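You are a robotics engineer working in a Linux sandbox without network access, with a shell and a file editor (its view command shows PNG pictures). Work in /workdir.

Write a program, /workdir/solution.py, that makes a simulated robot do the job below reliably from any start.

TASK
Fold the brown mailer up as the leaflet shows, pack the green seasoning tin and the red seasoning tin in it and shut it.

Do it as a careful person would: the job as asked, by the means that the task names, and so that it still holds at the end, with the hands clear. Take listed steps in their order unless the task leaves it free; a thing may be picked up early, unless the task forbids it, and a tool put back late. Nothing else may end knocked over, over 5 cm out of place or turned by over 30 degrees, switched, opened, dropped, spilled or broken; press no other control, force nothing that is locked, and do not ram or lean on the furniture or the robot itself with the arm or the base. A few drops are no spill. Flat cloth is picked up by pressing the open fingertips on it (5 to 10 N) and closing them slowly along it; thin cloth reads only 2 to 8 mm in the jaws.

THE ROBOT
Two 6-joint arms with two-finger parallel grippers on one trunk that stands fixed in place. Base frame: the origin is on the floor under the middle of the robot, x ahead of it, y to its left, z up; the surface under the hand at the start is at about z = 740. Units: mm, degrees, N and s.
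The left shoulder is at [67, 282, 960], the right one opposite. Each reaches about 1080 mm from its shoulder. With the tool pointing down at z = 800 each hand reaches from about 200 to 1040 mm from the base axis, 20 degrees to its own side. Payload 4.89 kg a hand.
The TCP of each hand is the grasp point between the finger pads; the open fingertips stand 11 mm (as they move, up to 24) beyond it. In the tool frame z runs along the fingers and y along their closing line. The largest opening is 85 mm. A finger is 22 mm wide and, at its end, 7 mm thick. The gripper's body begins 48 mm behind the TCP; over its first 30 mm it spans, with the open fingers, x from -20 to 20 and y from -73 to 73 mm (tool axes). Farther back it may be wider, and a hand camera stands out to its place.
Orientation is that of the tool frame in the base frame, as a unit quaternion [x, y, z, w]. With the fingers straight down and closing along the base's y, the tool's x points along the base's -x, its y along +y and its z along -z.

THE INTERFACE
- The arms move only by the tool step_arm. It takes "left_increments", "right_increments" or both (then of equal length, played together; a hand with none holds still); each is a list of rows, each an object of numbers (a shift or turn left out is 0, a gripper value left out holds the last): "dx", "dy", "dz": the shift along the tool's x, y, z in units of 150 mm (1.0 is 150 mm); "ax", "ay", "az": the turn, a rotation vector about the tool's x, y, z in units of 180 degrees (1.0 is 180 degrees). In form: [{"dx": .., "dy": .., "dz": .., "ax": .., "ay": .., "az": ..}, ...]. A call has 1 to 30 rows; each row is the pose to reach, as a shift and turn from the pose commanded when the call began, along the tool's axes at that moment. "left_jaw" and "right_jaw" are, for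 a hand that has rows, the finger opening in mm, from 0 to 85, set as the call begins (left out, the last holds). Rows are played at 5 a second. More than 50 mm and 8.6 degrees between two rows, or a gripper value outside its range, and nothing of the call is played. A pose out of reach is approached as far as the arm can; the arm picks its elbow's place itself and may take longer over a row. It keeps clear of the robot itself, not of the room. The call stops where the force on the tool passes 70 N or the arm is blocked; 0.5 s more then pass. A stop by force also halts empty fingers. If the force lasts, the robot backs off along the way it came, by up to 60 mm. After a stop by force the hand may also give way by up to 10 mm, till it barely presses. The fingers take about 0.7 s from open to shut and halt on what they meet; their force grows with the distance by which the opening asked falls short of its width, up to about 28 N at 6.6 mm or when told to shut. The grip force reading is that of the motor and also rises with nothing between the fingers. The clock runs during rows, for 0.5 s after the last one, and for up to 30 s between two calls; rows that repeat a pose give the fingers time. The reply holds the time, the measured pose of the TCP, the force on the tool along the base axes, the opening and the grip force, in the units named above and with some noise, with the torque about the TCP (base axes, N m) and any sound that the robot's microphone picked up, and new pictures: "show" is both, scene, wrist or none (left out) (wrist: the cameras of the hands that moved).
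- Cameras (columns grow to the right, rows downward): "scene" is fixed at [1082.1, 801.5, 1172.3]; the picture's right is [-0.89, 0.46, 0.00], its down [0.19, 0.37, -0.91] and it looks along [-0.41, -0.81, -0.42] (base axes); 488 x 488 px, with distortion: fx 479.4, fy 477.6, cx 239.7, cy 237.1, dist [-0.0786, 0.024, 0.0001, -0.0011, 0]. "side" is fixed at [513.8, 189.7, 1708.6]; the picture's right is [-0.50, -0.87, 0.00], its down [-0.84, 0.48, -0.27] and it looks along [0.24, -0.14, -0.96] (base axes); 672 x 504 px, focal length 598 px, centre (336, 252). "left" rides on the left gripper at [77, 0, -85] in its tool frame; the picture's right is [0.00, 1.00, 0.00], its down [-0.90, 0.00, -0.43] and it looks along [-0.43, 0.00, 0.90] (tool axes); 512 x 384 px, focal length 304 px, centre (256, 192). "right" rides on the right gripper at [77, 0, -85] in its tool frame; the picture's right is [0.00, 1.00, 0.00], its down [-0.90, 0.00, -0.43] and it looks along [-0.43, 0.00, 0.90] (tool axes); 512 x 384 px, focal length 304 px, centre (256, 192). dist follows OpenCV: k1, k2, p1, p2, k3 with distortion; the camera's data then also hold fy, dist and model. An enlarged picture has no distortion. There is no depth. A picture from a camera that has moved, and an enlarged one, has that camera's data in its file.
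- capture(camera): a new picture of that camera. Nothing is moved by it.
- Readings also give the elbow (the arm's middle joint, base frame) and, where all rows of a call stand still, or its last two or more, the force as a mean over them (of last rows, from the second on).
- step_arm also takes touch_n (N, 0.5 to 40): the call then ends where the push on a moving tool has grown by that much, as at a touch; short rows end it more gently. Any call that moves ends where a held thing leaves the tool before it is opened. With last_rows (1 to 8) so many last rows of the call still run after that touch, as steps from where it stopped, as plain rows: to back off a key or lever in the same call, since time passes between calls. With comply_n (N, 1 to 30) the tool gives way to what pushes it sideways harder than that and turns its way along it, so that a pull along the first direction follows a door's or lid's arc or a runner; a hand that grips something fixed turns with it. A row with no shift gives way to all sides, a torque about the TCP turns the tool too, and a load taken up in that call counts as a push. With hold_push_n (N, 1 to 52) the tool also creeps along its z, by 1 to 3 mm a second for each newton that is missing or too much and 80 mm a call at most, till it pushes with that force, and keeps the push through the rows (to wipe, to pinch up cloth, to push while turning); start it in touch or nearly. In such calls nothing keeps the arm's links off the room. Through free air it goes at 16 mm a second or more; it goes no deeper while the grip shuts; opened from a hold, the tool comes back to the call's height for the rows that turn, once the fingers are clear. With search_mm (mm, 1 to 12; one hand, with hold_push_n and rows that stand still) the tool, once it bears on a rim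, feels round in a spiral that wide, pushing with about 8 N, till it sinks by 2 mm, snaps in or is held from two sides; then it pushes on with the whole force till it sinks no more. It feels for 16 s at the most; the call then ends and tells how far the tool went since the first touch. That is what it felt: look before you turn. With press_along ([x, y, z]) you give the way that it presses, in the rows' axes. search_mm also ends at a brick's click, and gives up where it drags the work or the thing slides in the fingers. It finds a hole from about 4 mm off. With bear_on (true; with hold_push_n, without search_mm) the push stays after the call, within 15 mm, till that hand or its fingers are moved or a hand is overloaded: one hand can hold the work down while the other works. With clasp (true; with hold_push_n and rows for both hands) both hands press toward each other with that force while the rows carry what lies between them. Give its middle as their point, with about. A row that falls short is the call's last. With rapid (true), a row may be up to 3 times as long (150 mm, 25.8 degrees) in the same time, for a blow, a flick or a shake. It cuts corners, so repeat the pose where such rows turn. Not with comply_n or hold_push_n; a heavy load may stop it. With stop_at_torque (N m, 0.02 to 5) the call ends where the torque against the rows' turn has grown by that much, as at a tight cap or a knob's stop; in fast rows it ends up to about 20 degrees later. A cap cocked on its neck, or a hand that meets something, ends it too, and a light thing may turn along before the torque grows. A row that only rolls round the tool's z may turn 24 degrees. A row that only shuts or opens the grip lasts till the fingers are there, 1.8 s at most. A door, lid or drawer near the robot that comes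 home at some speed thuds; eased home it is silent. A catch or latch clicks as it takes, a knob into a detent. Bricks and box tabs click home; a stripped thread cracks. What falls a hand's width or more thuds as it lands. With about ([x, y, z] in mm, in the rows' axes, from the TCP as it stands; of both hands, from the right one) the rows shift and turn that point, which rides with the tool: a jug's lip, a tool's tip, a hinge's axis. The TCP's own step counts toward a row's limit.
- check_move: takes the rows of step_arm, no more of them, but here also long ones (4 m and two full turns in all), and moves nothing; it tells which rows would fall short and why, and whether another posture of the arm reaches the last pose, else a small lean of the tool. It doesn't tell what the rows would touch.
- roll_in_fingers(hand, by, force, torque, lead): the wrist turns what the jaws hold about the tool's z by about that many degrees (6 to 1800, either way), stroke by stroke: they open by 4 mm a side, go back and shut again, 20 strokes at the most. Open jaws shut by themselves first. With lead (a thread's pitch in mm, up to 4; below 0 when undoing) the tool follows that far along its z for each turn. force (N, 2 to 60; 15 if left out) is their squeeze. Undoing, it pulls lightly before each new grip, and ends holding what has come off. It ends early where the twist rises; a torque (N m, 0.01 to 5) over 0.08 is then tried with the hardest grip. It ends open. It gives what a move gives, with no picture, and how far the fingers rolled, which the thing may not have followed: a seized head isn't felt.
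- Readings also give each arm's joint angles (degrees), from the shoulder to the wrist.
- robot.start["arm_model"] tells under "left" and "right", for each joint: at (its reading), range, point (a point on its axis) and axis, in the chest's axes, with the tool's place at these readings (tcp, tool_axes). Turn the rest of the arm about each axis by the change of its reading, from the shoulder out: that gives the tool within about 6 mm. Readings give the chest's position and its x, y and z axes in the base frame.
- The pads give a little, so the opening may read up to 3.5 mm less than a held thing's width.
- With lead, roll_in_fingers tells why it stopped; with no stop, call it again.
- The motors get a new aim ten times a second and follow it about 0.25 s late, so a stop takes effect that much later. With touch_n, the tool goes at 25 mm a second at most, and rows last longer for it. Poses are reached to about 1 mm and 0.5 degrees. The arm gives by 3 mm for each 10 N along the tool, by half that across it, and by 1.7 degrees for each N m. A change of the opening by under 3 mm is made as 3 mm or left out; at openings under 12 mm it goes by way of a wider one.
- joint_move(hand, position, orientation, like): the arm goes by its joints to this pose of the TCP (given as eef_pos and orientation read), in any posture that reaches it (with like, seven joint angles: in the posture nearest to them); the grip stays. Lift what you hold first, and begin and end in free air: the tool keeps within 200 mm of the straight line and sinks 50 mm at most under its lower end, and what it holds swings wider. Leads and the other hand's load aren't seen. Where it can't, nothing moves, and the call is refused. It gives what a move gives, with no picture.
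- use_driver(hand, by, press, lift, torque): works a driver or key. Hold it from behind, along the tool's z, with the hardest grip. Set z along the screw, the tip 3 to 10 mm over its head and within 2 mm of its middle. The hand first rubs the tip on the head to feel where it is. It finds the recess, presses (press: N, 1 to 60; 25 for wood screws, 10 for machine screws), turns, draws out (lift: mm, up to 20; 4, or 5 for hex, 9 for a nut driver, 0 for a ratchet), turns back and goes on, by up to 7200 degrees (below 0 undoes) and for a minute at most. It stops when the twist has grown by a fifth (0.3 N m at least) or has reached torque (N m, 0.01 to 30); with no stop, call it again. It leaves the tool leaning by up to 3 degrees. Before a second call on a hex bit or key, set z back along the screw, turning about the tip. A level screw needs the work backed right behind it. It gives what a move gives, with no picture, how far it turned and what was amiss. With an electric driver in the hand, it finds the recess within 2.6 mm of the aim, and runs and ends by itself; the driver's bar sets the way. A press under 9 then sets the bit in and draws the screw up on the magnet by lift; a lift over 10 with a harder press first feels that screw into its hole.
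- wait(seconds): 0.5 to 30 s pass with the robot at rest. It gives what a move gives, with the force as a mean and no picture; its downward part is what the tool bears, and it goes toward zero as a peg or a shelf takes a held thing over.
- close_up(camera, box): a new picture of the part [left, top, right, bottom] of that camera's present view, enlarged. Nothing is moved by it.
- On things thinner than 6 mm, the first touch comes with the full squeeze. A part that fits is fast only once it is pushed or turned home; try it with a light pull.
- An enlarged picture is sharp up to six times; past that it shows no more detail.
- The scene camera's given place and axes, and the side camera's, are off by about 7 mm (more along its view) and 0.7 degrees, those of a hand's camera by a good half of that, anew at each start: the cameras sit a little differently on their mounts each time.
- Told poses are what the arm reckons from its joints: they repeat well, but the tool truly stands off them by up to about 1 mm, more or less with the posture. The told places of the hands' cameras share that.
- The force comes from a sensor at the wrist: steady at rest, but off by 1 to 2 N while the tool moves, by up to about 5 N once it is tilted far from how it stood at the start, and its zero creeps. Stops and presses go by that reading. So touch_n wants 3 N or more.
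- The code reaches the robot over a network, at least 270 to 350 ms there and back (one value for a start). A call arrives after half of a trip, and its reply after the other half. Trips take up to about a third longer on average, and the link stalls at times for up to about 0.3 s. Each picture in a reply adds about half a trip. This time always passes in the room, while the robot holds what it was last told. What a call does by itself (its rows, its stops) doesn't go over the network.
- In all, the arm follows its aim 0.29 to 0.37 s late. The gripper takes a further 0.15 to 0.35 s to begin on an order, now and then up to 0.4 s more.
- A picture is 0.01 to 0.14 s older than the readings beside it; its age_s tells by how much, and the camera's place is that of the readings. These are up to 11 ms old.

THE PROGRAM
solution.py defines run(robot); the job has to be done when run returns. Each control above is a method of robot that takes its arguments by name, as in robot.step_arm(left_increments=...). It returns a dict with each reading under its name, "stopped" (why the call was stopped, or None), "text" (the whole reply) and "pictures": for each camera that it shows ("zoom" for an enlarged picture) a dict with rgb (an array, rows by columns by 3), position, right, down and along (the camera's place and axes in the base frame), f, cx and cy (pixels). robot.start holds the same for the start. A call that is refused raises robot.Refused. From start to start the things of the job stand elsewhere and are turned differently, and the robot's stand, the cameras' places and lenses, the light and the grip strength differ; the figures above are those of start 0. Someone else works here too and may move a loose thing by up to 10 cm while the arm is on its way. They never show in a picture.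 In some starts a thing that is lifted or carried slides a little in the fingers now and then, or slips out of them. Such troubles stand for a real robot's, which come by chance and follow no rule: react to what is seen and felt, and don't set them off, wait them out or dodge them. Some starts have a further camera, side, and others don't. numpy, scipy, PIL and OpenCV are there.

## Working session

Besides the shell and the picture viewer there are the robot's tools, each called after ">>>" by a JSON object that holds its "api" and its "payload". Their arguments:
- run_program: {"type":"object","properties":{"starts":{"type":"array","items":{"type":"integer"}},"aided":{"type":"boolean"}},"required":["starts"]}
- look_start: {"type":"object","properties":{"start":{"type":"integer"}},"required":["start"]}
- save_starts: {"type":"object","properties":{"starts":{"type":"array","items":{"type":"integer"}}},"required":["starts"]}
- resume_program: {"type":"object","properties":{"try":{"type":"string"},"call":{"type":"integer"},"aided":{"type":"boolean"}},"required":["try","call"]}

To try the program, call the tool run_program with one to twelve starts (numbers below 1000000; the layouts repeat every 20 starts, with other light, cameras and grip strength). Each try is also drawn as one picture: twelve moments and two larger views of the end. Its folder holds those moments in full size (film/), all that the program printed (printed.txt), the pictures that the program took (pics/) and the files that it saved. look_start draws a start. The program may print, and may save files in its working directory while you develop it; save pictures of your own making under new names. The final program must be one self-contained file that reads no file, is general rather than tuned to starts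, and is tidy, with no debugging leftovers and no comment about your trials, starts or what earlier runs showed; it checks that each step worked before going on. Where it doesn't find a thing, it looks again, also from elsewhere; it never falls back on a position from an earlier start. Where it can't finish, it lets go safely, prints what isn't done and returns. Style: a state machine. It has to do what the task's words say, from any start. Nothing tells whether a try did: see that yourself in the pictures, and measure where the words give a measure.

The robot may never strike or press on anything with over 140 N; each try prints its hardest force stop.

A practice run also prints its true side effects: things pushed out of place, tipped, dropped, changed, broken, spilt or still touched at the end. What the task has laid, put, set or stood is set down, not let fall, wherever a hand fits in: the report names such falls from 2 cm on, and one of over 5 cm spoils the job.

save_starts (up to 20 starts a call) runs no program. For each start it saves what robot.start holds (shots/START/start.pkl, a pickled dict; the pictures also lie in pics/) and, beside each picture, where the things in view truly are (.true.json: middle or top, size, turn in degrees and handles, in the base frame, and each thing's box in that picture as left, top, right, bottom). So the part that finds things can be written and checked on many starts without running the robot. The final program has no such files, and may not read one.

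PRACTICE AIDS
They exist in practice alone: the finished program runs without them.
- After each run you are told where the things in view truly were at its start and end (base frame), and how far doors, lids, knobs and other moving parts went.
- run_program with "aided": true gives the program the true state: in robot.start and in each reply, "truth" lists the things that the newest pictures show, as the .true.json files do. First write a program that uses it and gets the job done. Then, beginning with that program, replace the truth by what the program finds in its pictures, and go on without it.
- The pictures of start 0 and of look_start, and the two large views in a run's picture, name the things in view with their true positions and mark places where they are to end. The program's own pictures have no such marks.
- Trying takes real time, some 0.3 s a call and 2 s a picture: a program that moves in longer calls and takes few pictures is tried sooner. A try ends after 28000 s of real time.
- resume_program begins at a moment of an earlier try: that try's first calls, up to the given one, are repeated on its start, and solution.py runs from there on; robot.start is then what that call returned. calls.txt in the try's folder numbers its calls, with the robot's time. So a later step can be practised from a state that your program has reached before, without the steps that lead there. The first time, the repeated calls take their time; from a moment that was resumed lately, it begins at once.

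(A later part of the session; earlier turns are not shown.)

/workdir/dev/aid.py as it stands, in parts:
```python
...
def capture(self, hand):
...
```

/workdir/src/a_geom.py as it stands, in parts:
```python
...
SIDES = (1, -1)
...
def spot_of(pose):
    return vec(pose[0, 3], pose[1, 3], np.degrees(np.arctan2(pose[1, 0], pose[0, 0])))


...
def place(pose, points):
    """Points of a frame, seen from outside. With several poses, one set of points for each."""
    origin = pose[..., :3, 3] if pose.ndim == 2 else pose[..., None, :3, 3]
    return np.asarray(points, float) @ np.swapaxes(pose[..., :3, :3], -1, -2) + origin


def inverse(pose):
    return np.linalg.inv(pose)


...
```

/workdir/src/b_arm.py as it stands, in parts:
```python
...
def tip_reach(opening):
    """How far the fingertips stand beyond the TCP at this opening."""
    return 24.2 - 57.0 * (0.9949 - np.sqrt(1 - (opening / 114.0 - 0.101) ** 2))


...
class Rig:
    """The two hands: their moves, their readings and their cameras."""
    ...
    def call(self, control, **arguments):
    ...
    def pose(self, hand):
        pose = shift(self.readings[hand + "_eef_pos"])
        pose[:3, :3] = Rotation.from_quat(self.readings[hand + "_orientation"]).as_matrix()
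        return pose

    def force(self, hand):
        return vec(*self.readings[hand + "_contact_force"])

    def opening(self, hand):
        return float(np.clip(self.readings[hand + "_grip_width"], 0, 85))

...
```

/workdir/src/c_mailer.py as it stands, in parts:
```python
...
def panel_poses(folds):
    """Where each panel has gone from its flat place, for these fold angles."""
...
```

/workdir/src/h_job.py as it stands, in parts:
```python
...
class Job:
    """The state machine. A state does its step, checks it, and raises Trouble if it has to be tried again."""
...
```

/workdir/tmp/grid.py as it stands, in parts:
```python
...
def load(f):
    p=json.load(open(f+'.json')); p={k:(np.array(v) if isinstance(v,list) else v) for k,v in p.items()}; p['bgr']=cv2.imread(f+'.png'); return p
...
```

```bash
            self.see_mailer([hand], [("inner", side), ("top", side)] if name == "side" else [name], side)
        if self.edge_height(name, side) < 9:
            raise Trouble("the edge still lies on the table")

    def edge_height(self, name, side):
        edge = EDGES[name]
        tip = (edge.hinge + edge.out * edge.length) * (side, 1, 0)
        return place(panel_poses(self.folds)[("inner", side) if name == "side" else name], tip)[2]

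    def overfold(self, hand, at, end):
        """Creases spring back, so a wall is held well past upright for a while."""
        self.rig.go(hand, at([on_wall(end, angle) for angle in list(np.linspace(82, 156, 8)) + [156, 156]]), step=12)
        self.rig.wait(14)
        self.rig.go(hand, at([on_wall(end, angle) for angle in np.linspace(150, 72, 7)] + [on_wall(end, 72, 12)]), step=12)

    def fold_back(self):
        rig = self.rig
        hand, side, at = self.prepare("back")
        if self.fold("back") < 50:
            rig.transfer(hand, shift(25 * Z) @ at(UNDER_LID[0]), self.blocks(), jaw=20)
            rig.go(hand, at(UNDER_LID[:2]))
            rig.go(hand, at(UNDER_LID[2:]), step=5)
            self.folds["back"] = 68
            rig.go(hand, at(LID_OVER), step=20)
            rig.go(hand, at(LID_OVER[-2:2:-1] + [on_wall(1, 58, 45)]), step=25)
        else:
            rig.transfer(hand, at(on_wall(1, 58, 45)), self.blocks(), jaw=20)
        rig.go(hand, at(on_wall(1, 62, 8)))
        self.overfold(hand, at, 1)
        rig.go(hand, at(on_wall(1, 72, 35)))
        self.folds.update({"back": 90, ("back ear", 1): -15, ("back ear", -1): -15})
        self.see_mailer([hand], ["back", "lid", "tuck", ("back ear", 1), ("back ear", -1)], side)
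        if self.fold("back") < 82:
            raise Trouble("the back wall does not stay upright")

    def fold_front(self):
        rig = self.rig
        hand, side, at = self.prepare("front")
        if self.fold("front") < 45:
            rig.transfer(hand, shift(25 * Z) @ at(UNDER_FRONT[0]), self.blocks(), jaw=20)
            rig.go(hand, at(UNDER_FRONT[:2]))
            rig.go(hand, at(UNDER_FRONT[2:]), step=5)
            rig.go(hand, at([on_wall(-1, angle) for angle in (50, 60, 72)]))
        else:
            rig.transfer(hand, shift(40 * Z) @ at(on_wall(-1, 62, 25)), self.blocks(), jaw=20)
            rig.go(hand, at(on_wall(-1, 62, 25)))
        self.overfold(hand, at, -1)
        rig.go_by(hand, 60 * Z)
        self.folds.update({"front": 90, ("front ear", 1): -15, ("front ear", -1): -15})
        self.see_mailer([hand], ["front", ("front ear", 1), ("front ear", -1)], side)
        if self.fold("front") < 82:
            raise Trouble("the front wall does not stay upright")

    def fold_ear(self, stage, end):
        rig = self.rig
        hand, side, at = self.prepare(stage)
        wall, ear = ("back", ("back ear", side)) if end > 0 else ("front", ("front ear", side))
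        way = ear_way(end, np.clip(self.fold(wall) - 2, 80, 92))
        rig.transfer(hand, at(shift((70, 10, 50) if end > 0 else (0, 0, 70)) @ way[0]), self.blocks(), jaw=0)
        rig.go(hand, at(way[0]))
        rig.go(hand, at(way[1:] + way[-1:]), step=12, angle=7)
        rig.wait(12)
        rig.go(hand, at(way[-2:5:-1] + [shift(15, 0, 60) @ way[6]]), step=15)
        self.folds[ear] = 90
        self.see_mailer([hand], [ear], side)
        if self.fold(ear) < 75:
            raise Trouble("the ear does not stay in")

    def straighten_walls(self, hand, side, at):
        """The side wall only fits over the ears if the front and back walls stand upright."""
        rig = self.rig
        if self.fold("front") < 87:
            way = [flank((55, y, 40), Y, 0, 15) for y in (-85, -52)]
            rig.transfer(hand, shift(60 * Z) @ at(way[0]), self.blocks(), jaw=0)
            rig.go(hand, at([way[0], way[1], way[1], way[0]]), step=8)
            rig.go_by(hand, 60 * Z)
        if self.fold("back") < 87:
            up = vec(cos(35) * sin(45), sin(35) * sin(45), cos(45))
            way = [tool((78, y, 35), -up, np.cross(np.cross(up, Z), -up)) for y in (90, 63)]
            rig.transfer(hand, at(shift(80, 5, 20) @ way[0]), self.blocks(), jaw=0)
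            rig.go(hand, at(way[0]))
            rig.go(hand, at([way[1], way[1], way[0]]), step=8)
            rig.go(hand, at(shift(80, 5, 20) @ way[0]))
        if min(self.fold("front"), self.fold("back")) < 87:
            self.see_mailer([hand], ["front", "back"], side)

    def roll_side(self, stage):
        """Raise the side flap, roll it over the ears, and press its tabs into the floor's slots."""
        rig = self.rig
        hand, side, at = self.prepare(stage)
        chain = [(name, side) for name in ("outer", "top", "inner")]
        rig.transfer(hand, shift(30 * Z) @ at(SIDE_UP[0]), self.blocks(), jaw=20)
        rig.go(hand, at(SIDE_UP[0]))
        rig.go(hand, at(SIDE_UP[1:6]), step=5)
        rig.go(hand, at(SIDE_UP[6:]), step=12)
        for pose, opening in ROLL:
            rig.go(hand, [at(pose)] * 2, step=8, angle=7, jaw=opening)
        clicks = rig.clicks
        rig.go(hand, [at(SQUEEZE)] * 6, jaw=0)
        rig.push(hand, [rig.aim[hand]] * 16, 45, -Z)
        rig.jaw(hand, 25, rows=3)
        rig.go(hand, rig.aim[hand] @ shift(0, 0, -110))
        rig.aim[hand] = rig.pose(hand)
        self.folds.update(dict.fromkeys(chain, 90))
        if rig.clicks > clicks:
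            rig.transfer(hand, shift(25 * Z) @ at(ON_TOP), self.blocks(), jaw=0)
            rig.go(hand, at(ON_TOP))
            rig.touch(hand, 16)
            rig.push(hand, [rig.aim[hand]] * 15, 30, -Z)
            rig.go_by(hand, 45 * Z)
        self.see_mailer([hand], chain, side)
        if abs(self.fold(chain[0]) - 90) > 8 or abs(sum(map(self.fold, chain)) - 270) > 12:
            raise Trouble("the side wall is not locked")
        self.locked.append(side)

    def fold_wing(self, stage):
        rig = self.rig
        hand, side, at = self.prepare(stage)
        way = wing_way(self.fold("back") + self.fold("lid") - 90)
        rig.transfer(hand, at(shift(55, 0, 10) @ way[0]), self.blocks(), jaw=0)
        rig.go(hand, at(way[0]))
        rig.go(hand, at(way[1:] + way[-1:]), step=12, angle=7)
        rig.wait(12)
        rig.go(hand, at(way[-2:3:-1] + [shift(15, -50, 30) @ way[4]]), step=15)
        self.folds["wing", side] = 98
        self.see_mailer([hand], [("wing", side), "lid"], side)
        if self.fold(("wing", side)) < 90:
            raise Trouble("the wing does not stay in")

    def fold_tuck(self):
        rig = self.rig
        hand, side, at = self.prepare("tuck")
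        lid, tuck = self.fold("back") + self.fold("lid") - 90, self.fold("tuck")
        rig.transfer(hand, at(on_tuck(lid, tuck, 30) @ shift(0, 0, -55)), self.blocks(), jaw=40)
        rig.go(hand, at(on_tuck(lid, tuck, 30)), step=15)
        rig.go(hand, [at(on_tuck(lid, tuck))] * 6, jaw=0)
        if rig.opening(hand) > 1.5:
            rig.go(hand, at([on_tuck(*step) for step in TUCK_OVER if step[1] > tuck + 10]), step=12, angle=5)
            rig.wait(12)
            rig.go(hand, at([on_tuck(-40, 110), on_tuck(-25, 80)]), step=12, angle=5)
            self.folds.update({"lid": -18, "tuck": 69})
        rig.jaw(hand, 40, rows=3)
        rig.go(hand, rig.aim[hand] @ shift(0, 0, -70))
        self.see_mailer([hand], ["lid", "tuck"], side)
        if self.fold("tuck") < 60:
            raise Trouble("the tuck flap does not stay folded")

    # ------------------------------------------------ packing and shutting

    def see_tin(self, colour, hands):
        if colour not in self.tins:
            self.tins[colour] = lying(self.board, TABLE + BOARD[2])
        points = place(self.tins[colour], BOARD_OUTLINE * (1.6, 1.2, 1))
        self.tins[colour] = self.eyes.tin(self.eyes.look(hands, points, Z, self.blocks()), colour, self.tins[colour], self.board)

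    def pick(self, colour, hand):
        """Take a tin by its long sides."""
        rig = self.rig
        self.see_tin(colour, [hand])
        for _ in range(4):
            tin = self.tins[colour]
            rooms = [self.planner.reach(hand, pose @ TIN_GRIP, self.blocks(board=False), 76)[0] for pose in (tin, tin @ HALF_TURN)]
            rolls = rig.arms[hand].solve([tin @ TIN_GRIP, tin @ HALF_TURN @ TIN_GRIP, self.box @ TIN_GRIP])[0][:, 5]
            if min(rooms[1], 25) - abs(rolls[1] - rolls[2]) / 20 > min(rooms[0], 25) - abs(rolls[0] - rolls[2]) / 20:
                tin = tin @ HALF_TURN
            rig.transfer(hand, shift(60 * Z) @ tin @ TIN_GRIP, self.blocks(), jaw=76)
            self.tins[colour] = self.eyes.tin(self.eyes.capture(hand), colour, tin, self.board)
            if sum(gap(tin, self.tins[colour])) < 12:
                break
        else:
            raise Trouble("the tin does not stay in one place")
        rig.go(hand, np.array([shift(30 * Z), np.eye(4)]) @ self.tins[colour] @ TIN_GRIP, step=15)
        rig.jaw(hand, 40, rows=6)
        if not TIN[0] - 5 < rig.opening(hand) < TIN[0] + 3:
            rig.jaw(hand, 80)
            rig.go_by(hand, 60 * Z)
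            raise Trouble("the fingers missed the tin")
        rig.load[hand] = np.c_[place(inverse(TIN_GRIP), [(x, y, 12) for x in (-15, 15) for y in (-34, 0, 34)]), [17] * 6]

    def pack(self, colour):
        rig = self.rig
        _, hand, _, _ = self.stations["pack"]
        self.bring_mailer("pack")
        self.release()
        side = -1 if 1 in self.packed.values() else 1
        way = tin_way(side)
        try:
            self.pick(colour, hand)
            rig.go_by(hand, 40 * Z, step=15)
            rig.transfer(hand, self.box @ way[0] @ TIN_GRIP, self.blocks(), step=30)
            rig.busy.add(hand)
            self.see_mailer([other(hand)], side=rig.arms[other(hand)].side * self.box[1, 0] * 2, coming=rig.balls_at(hand, self.box @ way @ TIN_GRIP))
            grip = self.eyes.held_tin(self.eyes.capture(hand), colour, TIN_GRIP)
            rig.go(hand, self.box @ way @ grip, step=12, angle=5)
            rig.touch(hand, 12)
            rig.load[hand] = np.zeros((0, 4))
            rig.jaw(hand, 61)
            rig.go(hand, [rig.aim[hand] @ shift(0, 0, -30)] + list(self.box @ np.array([shift(0, -20, 50), shift(0, -70, 100)]) @ TIN_GRIP), step=15)
        finally:
            rig.busy.discard(hand)
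        self.packed[colour] = side
        self.see_mailer([hand])

    def shut(self):
        """One fingertip brings the lid down while the other guides the tuck flap behind the front wall."""
        rig = self.rig
        hand, side, at = self.prepare("shut")
        start = shift(6 * Y) @ on_lid(min(self.fold("back") + self.fold("lid") - 96, -10), *LID_DOWN[0][1:])
        rig.transfer(hand, at(start @ shift(0, 0, -45)), self.blocks(), jaw=85)
        rig.go(hand, at(start), step=15)
        rig.go(hand, at([on_lid(*step) for step in LID_DOWN[1:]]), step=12)
        for step in TUCK_IN + LID_HOME:
            rig.go(hand, [at(on_lid(*step))] * 2, step=6, angle=5, jaw=step[3])
        rig.wait(12)
        rig.go_by(hand, 80 * Z, step=10)
        self.folds.update(SHUT)
        self.see_mailer([hand], ["lid"], side)
        if self.fold("back") + self.fold("lid") < 176:
            raise Trouble("the lid is not shut")


def run(robot):
    Job(robot).run()
P
sed -i 's/self.hold, self.ways, self.moving = HOLDS.get(hold), ways, moving/self.hold_name, self.hold, self.ways, self.moving = hold, HOLDS.get(hold), ways, moving/; s|3 \* (1 - np.minimum(best, 40) / 40) \*\* 2, np.inf)|3 * (1 - np.minimum(best, 40) / 40) ** 2 + 20 / np.clip(best, 1, 40), np.inf)|' src/f_plan.py
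cat > dev/aid.py <<'P'

# ================= dev: truth eyes and logging
import pickle, time, os
np.set_printoptions(precision=1, suppress=True, linewidth=200)
TRUTH, LOG, CALLS, T0 = {}, [], [0], time.time()
FULL = {n: 'brown mailer ' + ({'front': 'front wall', 'back': 'back wall', 'lid': 'lid', 'tuck': 'tuck flap'}.get(n) or ('left ', 'right ')[n[1] > 0] + {'outer': 'outer wall', 'top': 'wall top', 'inner': 'inner wall', 'wing': 'lid wing'}.get(n[0], n[0])) for n in PANELS if n != 'floor'}
def absorb(reply):
    if 'truth' in reply:
        TRUTH['fresh'] = reply['truth']
        for t in reply['truth']: TRUTH[t['name']] = t
def true_box(): t = TRUTH['brown mailer']; return lying((*t['centre'][:2], t['yaw']))
def true_folds(): return {n: TRUTH[f]['now'] for n, f in FULL.items() if f in TRUTH}
def short(folds): return ' '.join('%s=%.0f' % (n[:2] if isinstance(n, str) else ''.join(w[0] for w in n[0].split()) + '+-'[n[1] < 0], v) for n, v in folds.items() if abs(v) > 1.5)
_call = Rig.call
def call(self, control, **a):
    r = _call(self, control, **a); CALLS[0] += 1; absorb(r)
    if r.get('stopped') and 'touch_n' not in a and 'left the tool' not in r['stopped'] or 'out of reach' in r['text']: print('  !!', CALLS[0], r.get('stopped') or 'out of reach')
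    return r
Rig.call = call
_capture = Eyes.capture
def capture(self, hand):
    p = _capture(self, hand)
    p.entry = dict(call=CALLS[0], hand=hand, pic=self.rig.readings['pictures'][hand], pose=p.tcp, balls=[self.rig.balls(h) for h in HANDS], grey=self.grey[hand], truth=TRUTH.get('fresh'), what='survey')
    LOG.append(p.entry); return p
Eyes.capture = capture
def dump(job):
    for e in LOG:
        if e['pic']['rgb'].ndim == 3: e['pic'] = dict(e['pic'], rgb=cv2.imencode('.png', e['pic']['rgb'])[1].ravel())
    pickle.dump(LOG, open('log.pkl', 'wb'))
KEEP = ('table', 'box', 'board', 'home', 'parking', 'stations', 'folds', 'locked', 'tins', 'packed', 'holding')
SAVED = {}
def run(robot):
    absorb(robot.start); job = Job(robot); first = 0
    if RESUME:
        first, d = pickle.loads(RESUME)
        for k in KEEP: setattr(job, k, d[k])
        job.eyes.__dict__.update(d['eyes']); job.planner = Planner(job.rig.arms, job.table, d['leaflet']); job.planner.leaflet = d['leaflet']; job.rig.aim = d['aim']; CALLS[0] = d['calls']; TRUTH.update(d['truth'])
        if job.holding: job.rig.busy.add(job.holding[1])
    def wrapped(k, action):
        def go():
            if k: SAVED[CALLS[0]] = pickle.dumps((k, dict({n: getattr(job, n) for n in KEEP}, eyes={n: v for n, v in job.eyes.__dict__.items() if n != 'rig'}, leaflet=job.planner.leaflet, aim=job.rig.aim, calls=CALLS[0], truth=TRUTH)))
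            start = CALLS[0]
            try: action()
            finally:
                if k == 0 and job.stations:
                    print('  park', job.parking, ' '.join('%s%s%s%d' % ('' if i and (v[0] == list(job.stations.values())[::-1][i - 1][0]).all() else '(%d,%d,%d)' % tuple(v[0]), v[1][0], '+-'[v[2] < 0], v[3]) for i, v in enumerate(list(job.stations.values())[::-1])))
                if job.box is not None: print('  #%d-%d %ds' % (start, CALLS[0], time.time() - T0), spot_of(job.box).round(), short(job.folds))
                pickle.dump(SAVED, open('saved.pkl', 'wb'))
        return go
    job.states = [(n, wrapped(k, a)) for k, (n, a) in enumerate(job.states)][first:LAST]
    job.TRIES = TRIES
    if LAST < 99 or TRIES < 4: job.give_up = lambda state: print('NOT DONE'); job.clear_hands = lambda: None
    try: job.run()
    finally: dump(job)
_planner = Planner.__init__
def planner(self, arms, table, leaflet): _planner(self, arms, table, leaflet); self.leaflet = leaflet
Planner.__init__ = planner
P
cat > dev/truth_eyes.py <<'P'
def mailer(self, picture, box, folds, loose):
    picture.entry.update(what='mailer', box=box, folds=dict(folds), loose=list(loose))
    names = [t['name'] for t in TRUTH['fresh']]
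    if 'brown mailer' not in names or any(FULL[n] not in names for n in loose): self.rig.call('capture', camera='side' if 'side' in SIDE_CAMS else 'scene')
    picture.entry.update(true_box=true_box(), true_folds=true_folds())
    return true_box(), {**folds, **true_folds()}
def board(self, picture, spot):
    picture.entry.update(what='board', spot=spot)
    if 'prep board' not in [t['name'] for t in TRUTH['fresh']]: self.rig.call('capture', camera='side' if 'side' in SIDE_CAMS else 'scene')
    t = TRUTH['prep board']; picture.entry.update(true=t); return vec(*t['centre'][:2], spot[2] + wrap(2 * (t['yaw'] - spot[2])) / 2)
def tin(self, picture, colour, pose, board):
    picture.entry.update(what='tin', colour=colour, tin=pose, board=board)
    spot, _ = seek_tin(Chart([picture], TABLE + 25, pose[:3, 3], 200, 2), colour)
    t = min([t for t in TRUTH['fresh'] if t['name'] == 'seasoning tin'], key=lambda t: np.linalg.norm(t['centre'][:2] - spot[:2]))
    picture.entry.update(true=t); yaw = spot_of(pose)[2]
    return lying((*t['centre'][:2], yaw + wrap(2 * (t['yaw'] + 90 - yaw)) / 2), t['foot_top_z'][0])
def held_tin(self, picture, colour, grip):
    picture.entry.update(what='held', colour=colour); return grip
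Eyes.mailer, Eyes.board, Eyes.tin, Eyes.held_tin = mailer, board, tin, held_tin
SIDE_CAMS = []
_eyes = Eyes.__init__
def eyes(self, rig):
    SIDE_CAMS.extend(rig.readings['pictures']); _eyes(self, rig)
Eyes.__init__ = eyes
P
cat >> src/g_look.py <<'P'
    def layout(self):
        """The table, the leaflet, the blank and the board. More pictures are taken until all are found."""
        pictures, blocks, missing = [], [], None
        for views in (((60, 15), (0, 22), (-55, 10)), ((-100, 0), (-25, 18), (30, 20), (100, 0))):
            pictures += self.survey(views, blocks)
            corner, sure = seek_table(Chart(pictures, TABLE, (650, 100), 900, 8))
            table = lying(corner)
            chart = Chart(pictures, TABLE + CARD, (650, 100), 950, 5, table)
            (leaflet, clear), (blank, plain) = seek_leaflet(chart, table), seek_blank(chart)
            board, white = seek_board(Chart(pictures, TABLE + BOARD[2], (650, 100), 750, 5, table))
            scores = {"table": sure / 1.2, "leaflet": clear / 1.3, "blank": plain / 0.58, "board": white / 0.6}
            missing = [name for name, score in scores.items() if score < 1]
            if not missing:
                return table, lying(leaflet), blank, board
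        raise Trouble("not found: " + ", ".join(missing))

P
cat > mk.py <<'P'
#!/usr/bin/env python3
"""mk.py final | mk.py [truth] [last=N] [tries=N] [resume=RUN:CALL] [extra dev files]"""
import sys,glob,pickle
a=sys.argv[1:]; o=dict(x.split('=') for x in a if '=' in x)
s=''.join(open(f).read() for f in sorted(glob.glob('/workdir/src/*.py')))
if 'final' not in a:
    r=None
    if 'resume' in o:
        run,c=o['resume'].split(':'); S=pickle.load(open(glob.glob('/workdir/runs/'+run+'*')[0]+'/saved.pkl','rb')); r=S[int(c)]
    s+='\nRESUME=%r\nLAST=%s\nTRIES=%s\n'%(r,o.get('last',99),o.get('tries',4))+open('/workdir/dev/aid.py').read()
    if 'truth' in a: s+=open('/workdir/dev/truth_eyes.py').read()
    for f in a:
        if '=' not in f and f!='truth': s+=open('/workdir/dev/'+f+'.py').read()
open('/workdir/solution.py','w').write(s); exec(compile(s,'solution.py','exec'),{}); print(len(s.splitlines()),'lines')
P
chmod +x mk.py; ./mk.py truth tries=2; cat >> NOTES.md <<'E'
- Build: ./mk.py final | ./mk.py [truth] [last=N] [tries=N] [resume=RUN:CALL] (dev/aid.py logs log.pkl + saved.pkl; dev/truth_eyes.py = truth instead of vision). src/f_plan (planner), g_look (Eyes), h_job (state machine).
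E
```

```text
1771 lines
```

>>> {"api": "run_program", "payload": {"starts": [8], "aided": true}}

```text
start 8: the program ran to its end; ended at 610 s after 229 calls; force stops 0; side effects: tin board was pushed out of place; gift box is still touched; picture: runs/058_start8/film.png
truly, at the start (base frame, mm): brown mailer middle [781.0, 228.0, 741.0], turned -159.0 degrees; seasoning tin middle [590.0, -76.0, 756.0], turned -92.0 degrees; brown mailer inside top [782.0, 224.0, 743.0], turned -159.0 degrees; seasoning tin middle [690.0, -79.0, 756.0], turned -92.0 degrees; brown mailer right front ear middle [645.0, 267.0, 741.0], turned to -0.0 degrees (shut 90.0, open 0.0); prep board middle [640.0, -77.0, 743.0], turned -92.0 degrees; brown mailer front wall middle [751.0, 308.0, 741.0], turned to 0.0 degrees (shut 90.0, open 0.0); brown mailer right wall top middle [631.0, 172.0, 741.0], turned to 0.0 degrees (shut 90.0, open 0.0); brown mailer right outer wall middle [664.0, 184.0, 741.0], turned to -0.0 degrees (shut 90.0, open 0.0); brown mailer right inner wall middle [599.0, 160.0, 741.0], turned to 0.0 degrees (shut 90.0, open 0.0); brown mailer right lid wing middle [742.0, 32.0, 741.0], turned to 0.0 degrees (shut 90.0, open 0.0); brown mailer left front ear middle [858.0, 347.0, 741.0], turned to -0.0 degrees (shut 90.0, open 0.0); brown mailer right back ear middle [704.0, 109.0, 741.0], turned to 0.0 degrees (shut 90.0, open 0.0); brown mailer tuck flap middle [869.0, -5.0, 741.0], turned to -0.0 degrees (shut 90.0, open 0.0); brown mailer back wall middle [811.0, 148.0, 741.0], turned to -0.0 degrees (shut 90.0, open 0.0); brown mailer left outer wall middle [898.0, 272.0, 741.0], turned to -0.0 degrees (shut 90.0, open 0.0)
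truly, at the end (base frame, mm): brown mailer middle [511.0, -22.0, 741.0], turned -113.0 degrees; seasoning tin middle [674.0, -345.0, 756.0], turned -91.0 degrees; brown mailer inside top [515.0, -23.0, 743.0], turned -113.0 degrees; seasoning tin middle [774.0, -347.0, 756.0], turned -91.0 degrees; brown mailer front wall middle [460.0, -1.0, 773.0], turned to 87.5 degrees (shut 90.0, open 0.0); brown mailer right outer wall middle [463.0, -137.0, 742.0], turned to 0.1 degrees (shut 90.0, open 0.0); brown mailer right front ear middle [411.0, -103.0, 771.0], turned to -13.0 degrees (shut 90.0, open 0.0); brown mailer back wall middle [562.0, -43.0, 773.0], turned to 87.1 degrees (shut 90.0, open 0.0); brown mailer right back ear middle [524.0, -150.0, 771.0], turned to -14.8 degrees (shut 90.0, open 0.0); brown mailer right wall top middle [449.0, -169.0, 742.0], turned to 0.0 degrees (shut 90.0, open 0.0); brown mailer right lid wing middle [523.0, -141.0, 857.0], turned to 0.0 degrees (shut 90.0, open 0.0); brown mailer lid middle [564.0, -44.0, 857.0], turned to 2.6 degrees (shut 90.0, open 0.0); brown mailer right inner wall middle [436.0, -201.0, 742.0], turned to -0.0 degrees (shut 90.0, open 0.0); brown mailer left front ear middle [517.0, 76.0, 773.0], turned to 83.8 degrees (shut 90.0, open 0.0); brown mailer left back ear middle [576.0, 51.0, 773.0], turned to 83.9 degrees (shut 90.0, open 0.0); brown mailer tuck flap middle [555.0, -40.0, 935.0], turned to 20.0 degrees (shut 90.0, open 0.0)
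truly, parts that move: brown mailer right front ear turns from 90 (shut) to 0 (open) degrees: -0 at the start, -27.9 to 0.1 on the way, -13 at the end; brown mailer front wall turns from 90 (shut) to 0 (open) degrees: 0 at the start, 0 to 148.5 on the way, 87.5 at the end; brown mailer right wall top turns from 90 (shut) to 0 (open) degrees: 0 at the start, 0 to 0 on the way, 0 at the end; brown mailer right outer wall turns from 90 (shut) to 0 (open) degrees: -0 at the start, -0 to 0.1 on the way, 0.1 at the end; brown mailer right inner wall turns from 90 (shut) to 0 (open) degrees: 0 at the start, 0 to 0 on the way, -0 at the end; brown mailer right lid wing turns from 90 (shut) to 0 (open) degrees: 0 at the start, 0 to 0 on the way, 0 at the end; brown mailer left front ear turns from 90 (shut) to 0 (open) degrees: -0 at the start, -27.9 to 150.8 on the way, 83.8 at the end; brown mailer right back ear turns from 90 (shut) to 0 (open) degrees: 0 at the start, -31.3 to 0.1 on the way, -14.8 at the end
  park [ 725. -350.   88.] (525,-25,-120)l-37 r+37 r+37 r+74 l-45 l-45 (675,150,-105)r+41 r+41 r+41 l-41 l-41 r+41 l-41
  #0-21 58s [ 781.  228. -159.] 
done: survey the table
  #21-31 99s [ 781.  228. -159.] 
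done: move the board aside
  #31-72 247s [ 516.  -29. -120.] fr=17
done: crease the front wall
  #72-98 349s [ 516.  -29. -120.] fr=17 tu=18
done: crease the tuck flap
  #98-124 479s [ 515.  -28. -120.] fr=17 ba=89 li=3 tu=20 be-=-15 be+=-15
done: fold the back wall up
  #124-136 554s [ 518.  -29. -120.] fr=89 ba=89 li=3 tu=20 fe-=-13 be-=-15 fe+=-13 be+=-15
done: fold the front wall up
  #136-157 667s [ 518.  -29. -120.] fr=89 ba=76 li=3 tu=20 fe-=-13 be-=92 fe+=-13 be+=-15
done: fold the first back ear in
  #157-164 736s [ 518.  -29. -120.] fr=77 ba=76 li=3 tu=20 fe-=90 be-=92 fe+=-13 be+=-15
done: fold the first front ear in
  #164-186 862s [ 518.  -30. -120.] fr=89 ba=89 li=3 tu=20 fe-=90 be-=92 t-=3 fe+=-13 be+=-15 i-=20
done: crease the first side
  #186-208 973s [ 518.  -29. -120.] fr=89 ba=90 li=3 tu=20 fe-=89 be-=89 o-=52 t-=34 fe+=-13 be+=-15 i-=72
trouble (roll the first side over): the side wall is not locked
  #208-229 1082s [ 511.  -22. -113.] fr=88 ba=87 li=3 tu=20 fe-=84 be-=84 o-=45 t-=29 fe+=-13 be+=-15 i-=64
trouble (roll the first side over): the side wall is not locked
NOT DONE
```

```bash
cd /workdir && ls src runs/058_start8
python3 - <<'P'
import pickle
S=pickle.load(open('/workdir/runs/058_start8/saved.pkl','rb')); print(list(S))
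P
sed -n 186,208p runs/058_start8/calls.txt | tr '\n' ';'
```

```text
runs/058_start8:
calls.txt
film
film.png
log.pkl
pics
printed.txt
saved.pkl
solution.py

src:
a_geom.py
b_arm.py
c_mailer.py
d_eyes.py
e_ways.py
f_plan.py
g_look.py
h_job.py
[21, 31, 72, 98, 124, 136, 157, 164, 186, 208]
186 508.5 s capture;187 513.8 s step_arm;188 515.1 s step_arm;189 516.3 s step_arm;190 520.0 s step_arm;191 522.9 s step_arm;192 526.6 s step_arm;193 528.4 s step_arm;194 530.1 s step_arm;195 532.0 s step_arm;196 533.5 s step_arm;197 535.0 s step_arm;198 536.5 s step_arm;199 538.0 s step_arm;200 539.3 s step_arm;201 541.5 s step_arm;202 545.6 s step_arm;203 548.8 s step_arm;204 550.3 s step_arm;205 554.7 s step_arm;206 556.0 s step_arm;207 556.4 s capture;208 556.9 s capture;
```

View /workdir/runs/058_start8/film.png

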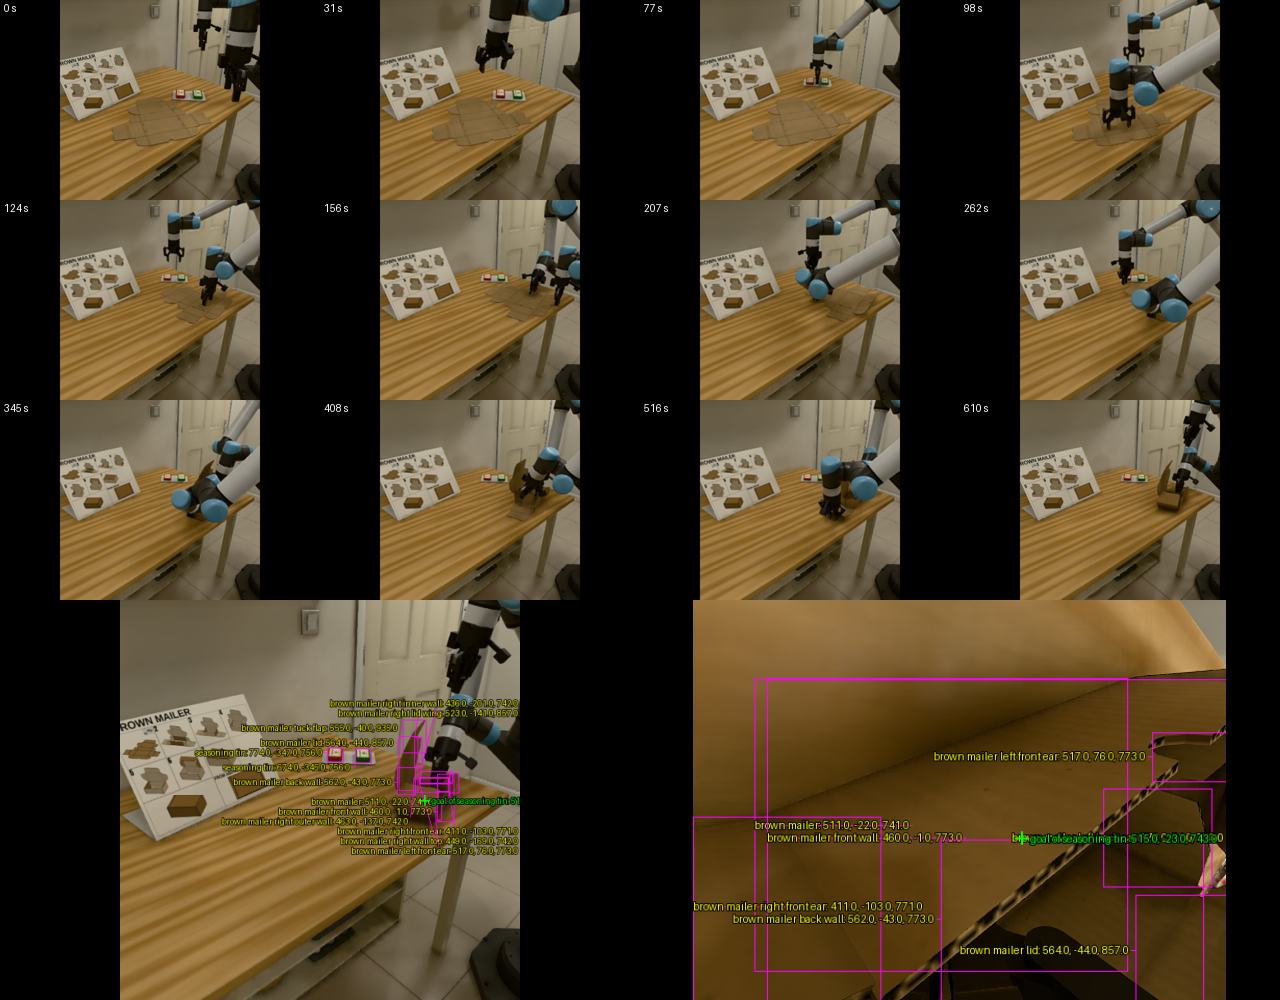

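```bash
cd /workdir && cat > dev/trace.py <<'P'
_call2 = Rig.call
JOB = []
_init = Job.__init__
def init(self, robot):
    _init(self, robot); JOB.append(self); absorb(robot.capture(camera='side'))
Job.__init__ = init
def call2(self, control, **a):
    r = _call2(self, control, **a)
    if control != 'capture' and JOB:
        hand = 'left' if 'left_increments' in a else 'right'; B = true_box(); F = true_folds(); tabs = ''
        for s in SIDES:
            if F.get(('outer', s), 0) > 60 and s not in JOB[0].locked:
                p = place(panel_poses(F)['inner', s], (s * 227.2, 0, 1.5)); tabs += ' tab %.1f %.1f' % (abs(p[0]), p[2])
        keys = {k: v for k, v in F.items() if WATCH(k)}
        print('   ', CALLS[0], hand[0], (B[:3, :3].T @ self.force(hand)).round(), 'w%.1f' % self.opening(hand), place(inverse(B) @ self.pose(hand), (0, 0, tip_reach(self.opening(hand)))).round(), short(keys) + tabs, spot_of(B).round(), [l for l in r['text'].splitlines() if l.startswith('heard')] or '')
    return r
Rig.call = call2
WATCH = lambda k: True
P
./mk.py truth tries=1 last=10 resume=058:186 trace
```

```text
1789 lines
```

>>> {"api": "resume_program", "payload": {"try": "058_start8", "call": 186, "aided": true}}

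```text
start 8: the program crashed; ended at 509 s after 0 calls; force stops 0; side effects: tin board was pushed out of place; gift box is still touched; picture: runs/059_start8/film.png
truly, at the start (base frame, mm): brown mailer middle [781.0, 228.0, 741.0], turned -159.0 degrees; seasoning tin middle [590.0, -76.0, 756.0], turned -92.0 degrees; brown mailer inside top [782.0, 224.0, 743.0], turned -159.0 degrees; seasoning tin middle [690.0, -79.0, 756.0], turned -92.0 degrees; brown mailer right front ear middle [645.0, 267.0, 741.0], turned to -0.0 degrees (shut 90.0, open 0.0); prep board middle [640.0, -77.0, 743.0], turned -92.0 degrees; brown mailer front wall middle [751.0, 308.0, 741.0], turned to 0.0 degrees (shut 90.0, open 0.0); brown mailer right wall top middle [631.0, 172.0, 741.0], turned to 0.0 degrees (shut 90.0, open 0.0); brown mailer right outer wall middle [664.0, 184.0, 741.0], turned to -0.0 degrees (shut 90.0, open 0.0); brown mailer right inner wall middle [599.0, 160.0, 741.0], turned to 0.0 degrees (shut 90.0, open 0.0); brown mailer right lid wing middle [742.0, 32.0, 741.0], turned to 0.0 degrees (shut 90.0, open 0.0); brown mailer left front ear middle [858.0, 347.0, 741.0], turned to -0.0 degrees (shut 90.0, open 0.0); brown mailer right back ear middle [704.0, 109.0, 741.0], turned to 0.0 degrees (shut 90.0, open 0.0); brown mailer tuck flap middle [869.0, -5.0, 741.0], turned to -0.0 degrees (shut 90.0, open 0.0); brown mailer back wall middle [811.0, 148.0, 741.0], turned to -0.0 degrees (shut 90.0, open 0.0); brown mailer left outer wall middle [898.0, 272.0, 741.0], turned to -0.0 degrees (shut 90.0, open 0.0)
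truly, at the end (base frame, mm): brown mailer middle [518.0, -30.0, 741.0], turned -120.0 degrees; seasoning tin middle [674.0, -345.0, 756.0], turned -91.0 degrees; brown mailer inside top [521.0, -32.0, 743.0], turned -120.0 degrees; seasoning tin middle [774.0, -347.0, 756.0], turned -91.0 degrees; brown mailer front wall middle [471.0, -3.0, 773.0], turned to 88.9 degrees (shut 90.0, open 0.0); brown mailer right outer wall middle [456.0, -138.0, 742.0], turned to 0.0 degrees (shut 90.0, open 0.0); brown mailer right front ear middle [410.0, -98.0, 771.0], turned to -13.0 degrees (shut 90.0, open 0.0); brown mailer back wall middle [565.0, -57.0, 773.0], turned to 89.4 degrees (shut 90.0, open 0.0); brown mailer right back ear middle [514.0, -158.0, 772.0], turned to -14.8 degrees (shut 90.0, open 0.0); brown mailer right wall top middle [438.0, -168.0, 742.0], turned to 0.0 degrees (shut 90.0, open 0.0); brown mailer right lid wing middle [511.0, -147.0, 857.0], turned to 0.0 degrees (shut 90.0, open 0.0); brown mailer lid middle [564.0, -56.0, 857.0], turned to 2.7 degrees (shut 90.0, open 0.0); brown mailer right inner wall middle [421.0, -198.0, 742.0], turned to -0.0 degrees (shut 90.0, open 0.0); brown mailer left front ear middle [536.0, 64.0, 772.0], turned to 89.6 degrees (shut 90.0, open 0.0); brown mailer left back ear middle [589.0, 32.0, 772.0], turned to 91.5 degrees (shut 90.0, open 0.0); brown mailer tuck flap middle [553.0, -50.0, 935.0], turned to 20.1 degrees (shut 90.0, open 0.0)
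truly, parts that move: brown mailer right front ear turns from 90 (shut) to 0 (open) degrees: -0 at the start, -27.9 to 0.1 on the way, -13 at the end; brown mailer front wall turns from 90 (shut) to 0 (open) degrees: 0 at the start, 0 to 148.5 on the way, 88.9 at the end; brown mailer right wall top turns from 90 (shut) to 0 (open) degrees: 0 at the start, 0 to 0 on the way, 0 at the end; brown mailer right outer wall turns from 90 (shut) to 0 (open) degrees: -0 at the start, -0 to 0.1 on the way, 0 at the end; brown mailer right inner wall turns from 90 (shut) to 0 (open) degrees: 0 at the start, 0 to 0 on the way, -0 at the end; brown mailer right lid wing turns from 90 (shut) to 0 (open) degrees: 0 at the start, 0 to 0 on the way, 0 at the end; brown mailer left front ear turns from 90 (shut) to 0 (open) degrees: -0 at the start, -27.9 to 150.8 on the way, 89.6 at the end; brown mailer right back ear turns from 90 (shut) to 0 (open) degrees: 0 at the start, -31.3 to 0.1 on the way, -14.8 at the end
Traceback (most recent call last):
  File "solution.py", line 1723, in run
    absorb(robot.start); job = Job(robot); first = 0
                               ~~~^^^^^^^
  File "solution.py", line 1776, in init
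    _init(self, robot); JOB.append(self); absorb(robot.capture(camera='side'))
    ~~~~~^^^^^^^^^^^^^
  File "solution.py", line 1171, in __init__
    self.eyes = Eyes(self.rig)
                ~~~~^^^^^^^^^^
  File "solution.py", line 1770, in eyes
    SIDE_CAMS.extend(rig.readings['pictures']); _eyes(self, rig)
                                                ~~~~~^^^^^^^^^^^
  File "solution.py", line 1062, in __init__
    picture = Picture(hand, rig.readings["pictures"][hand], rig.pose(hand), [])
                            ~~~~~~~~~~~~~~~~~~~~~~~~^^^^^^
KeyError: 'left'
```

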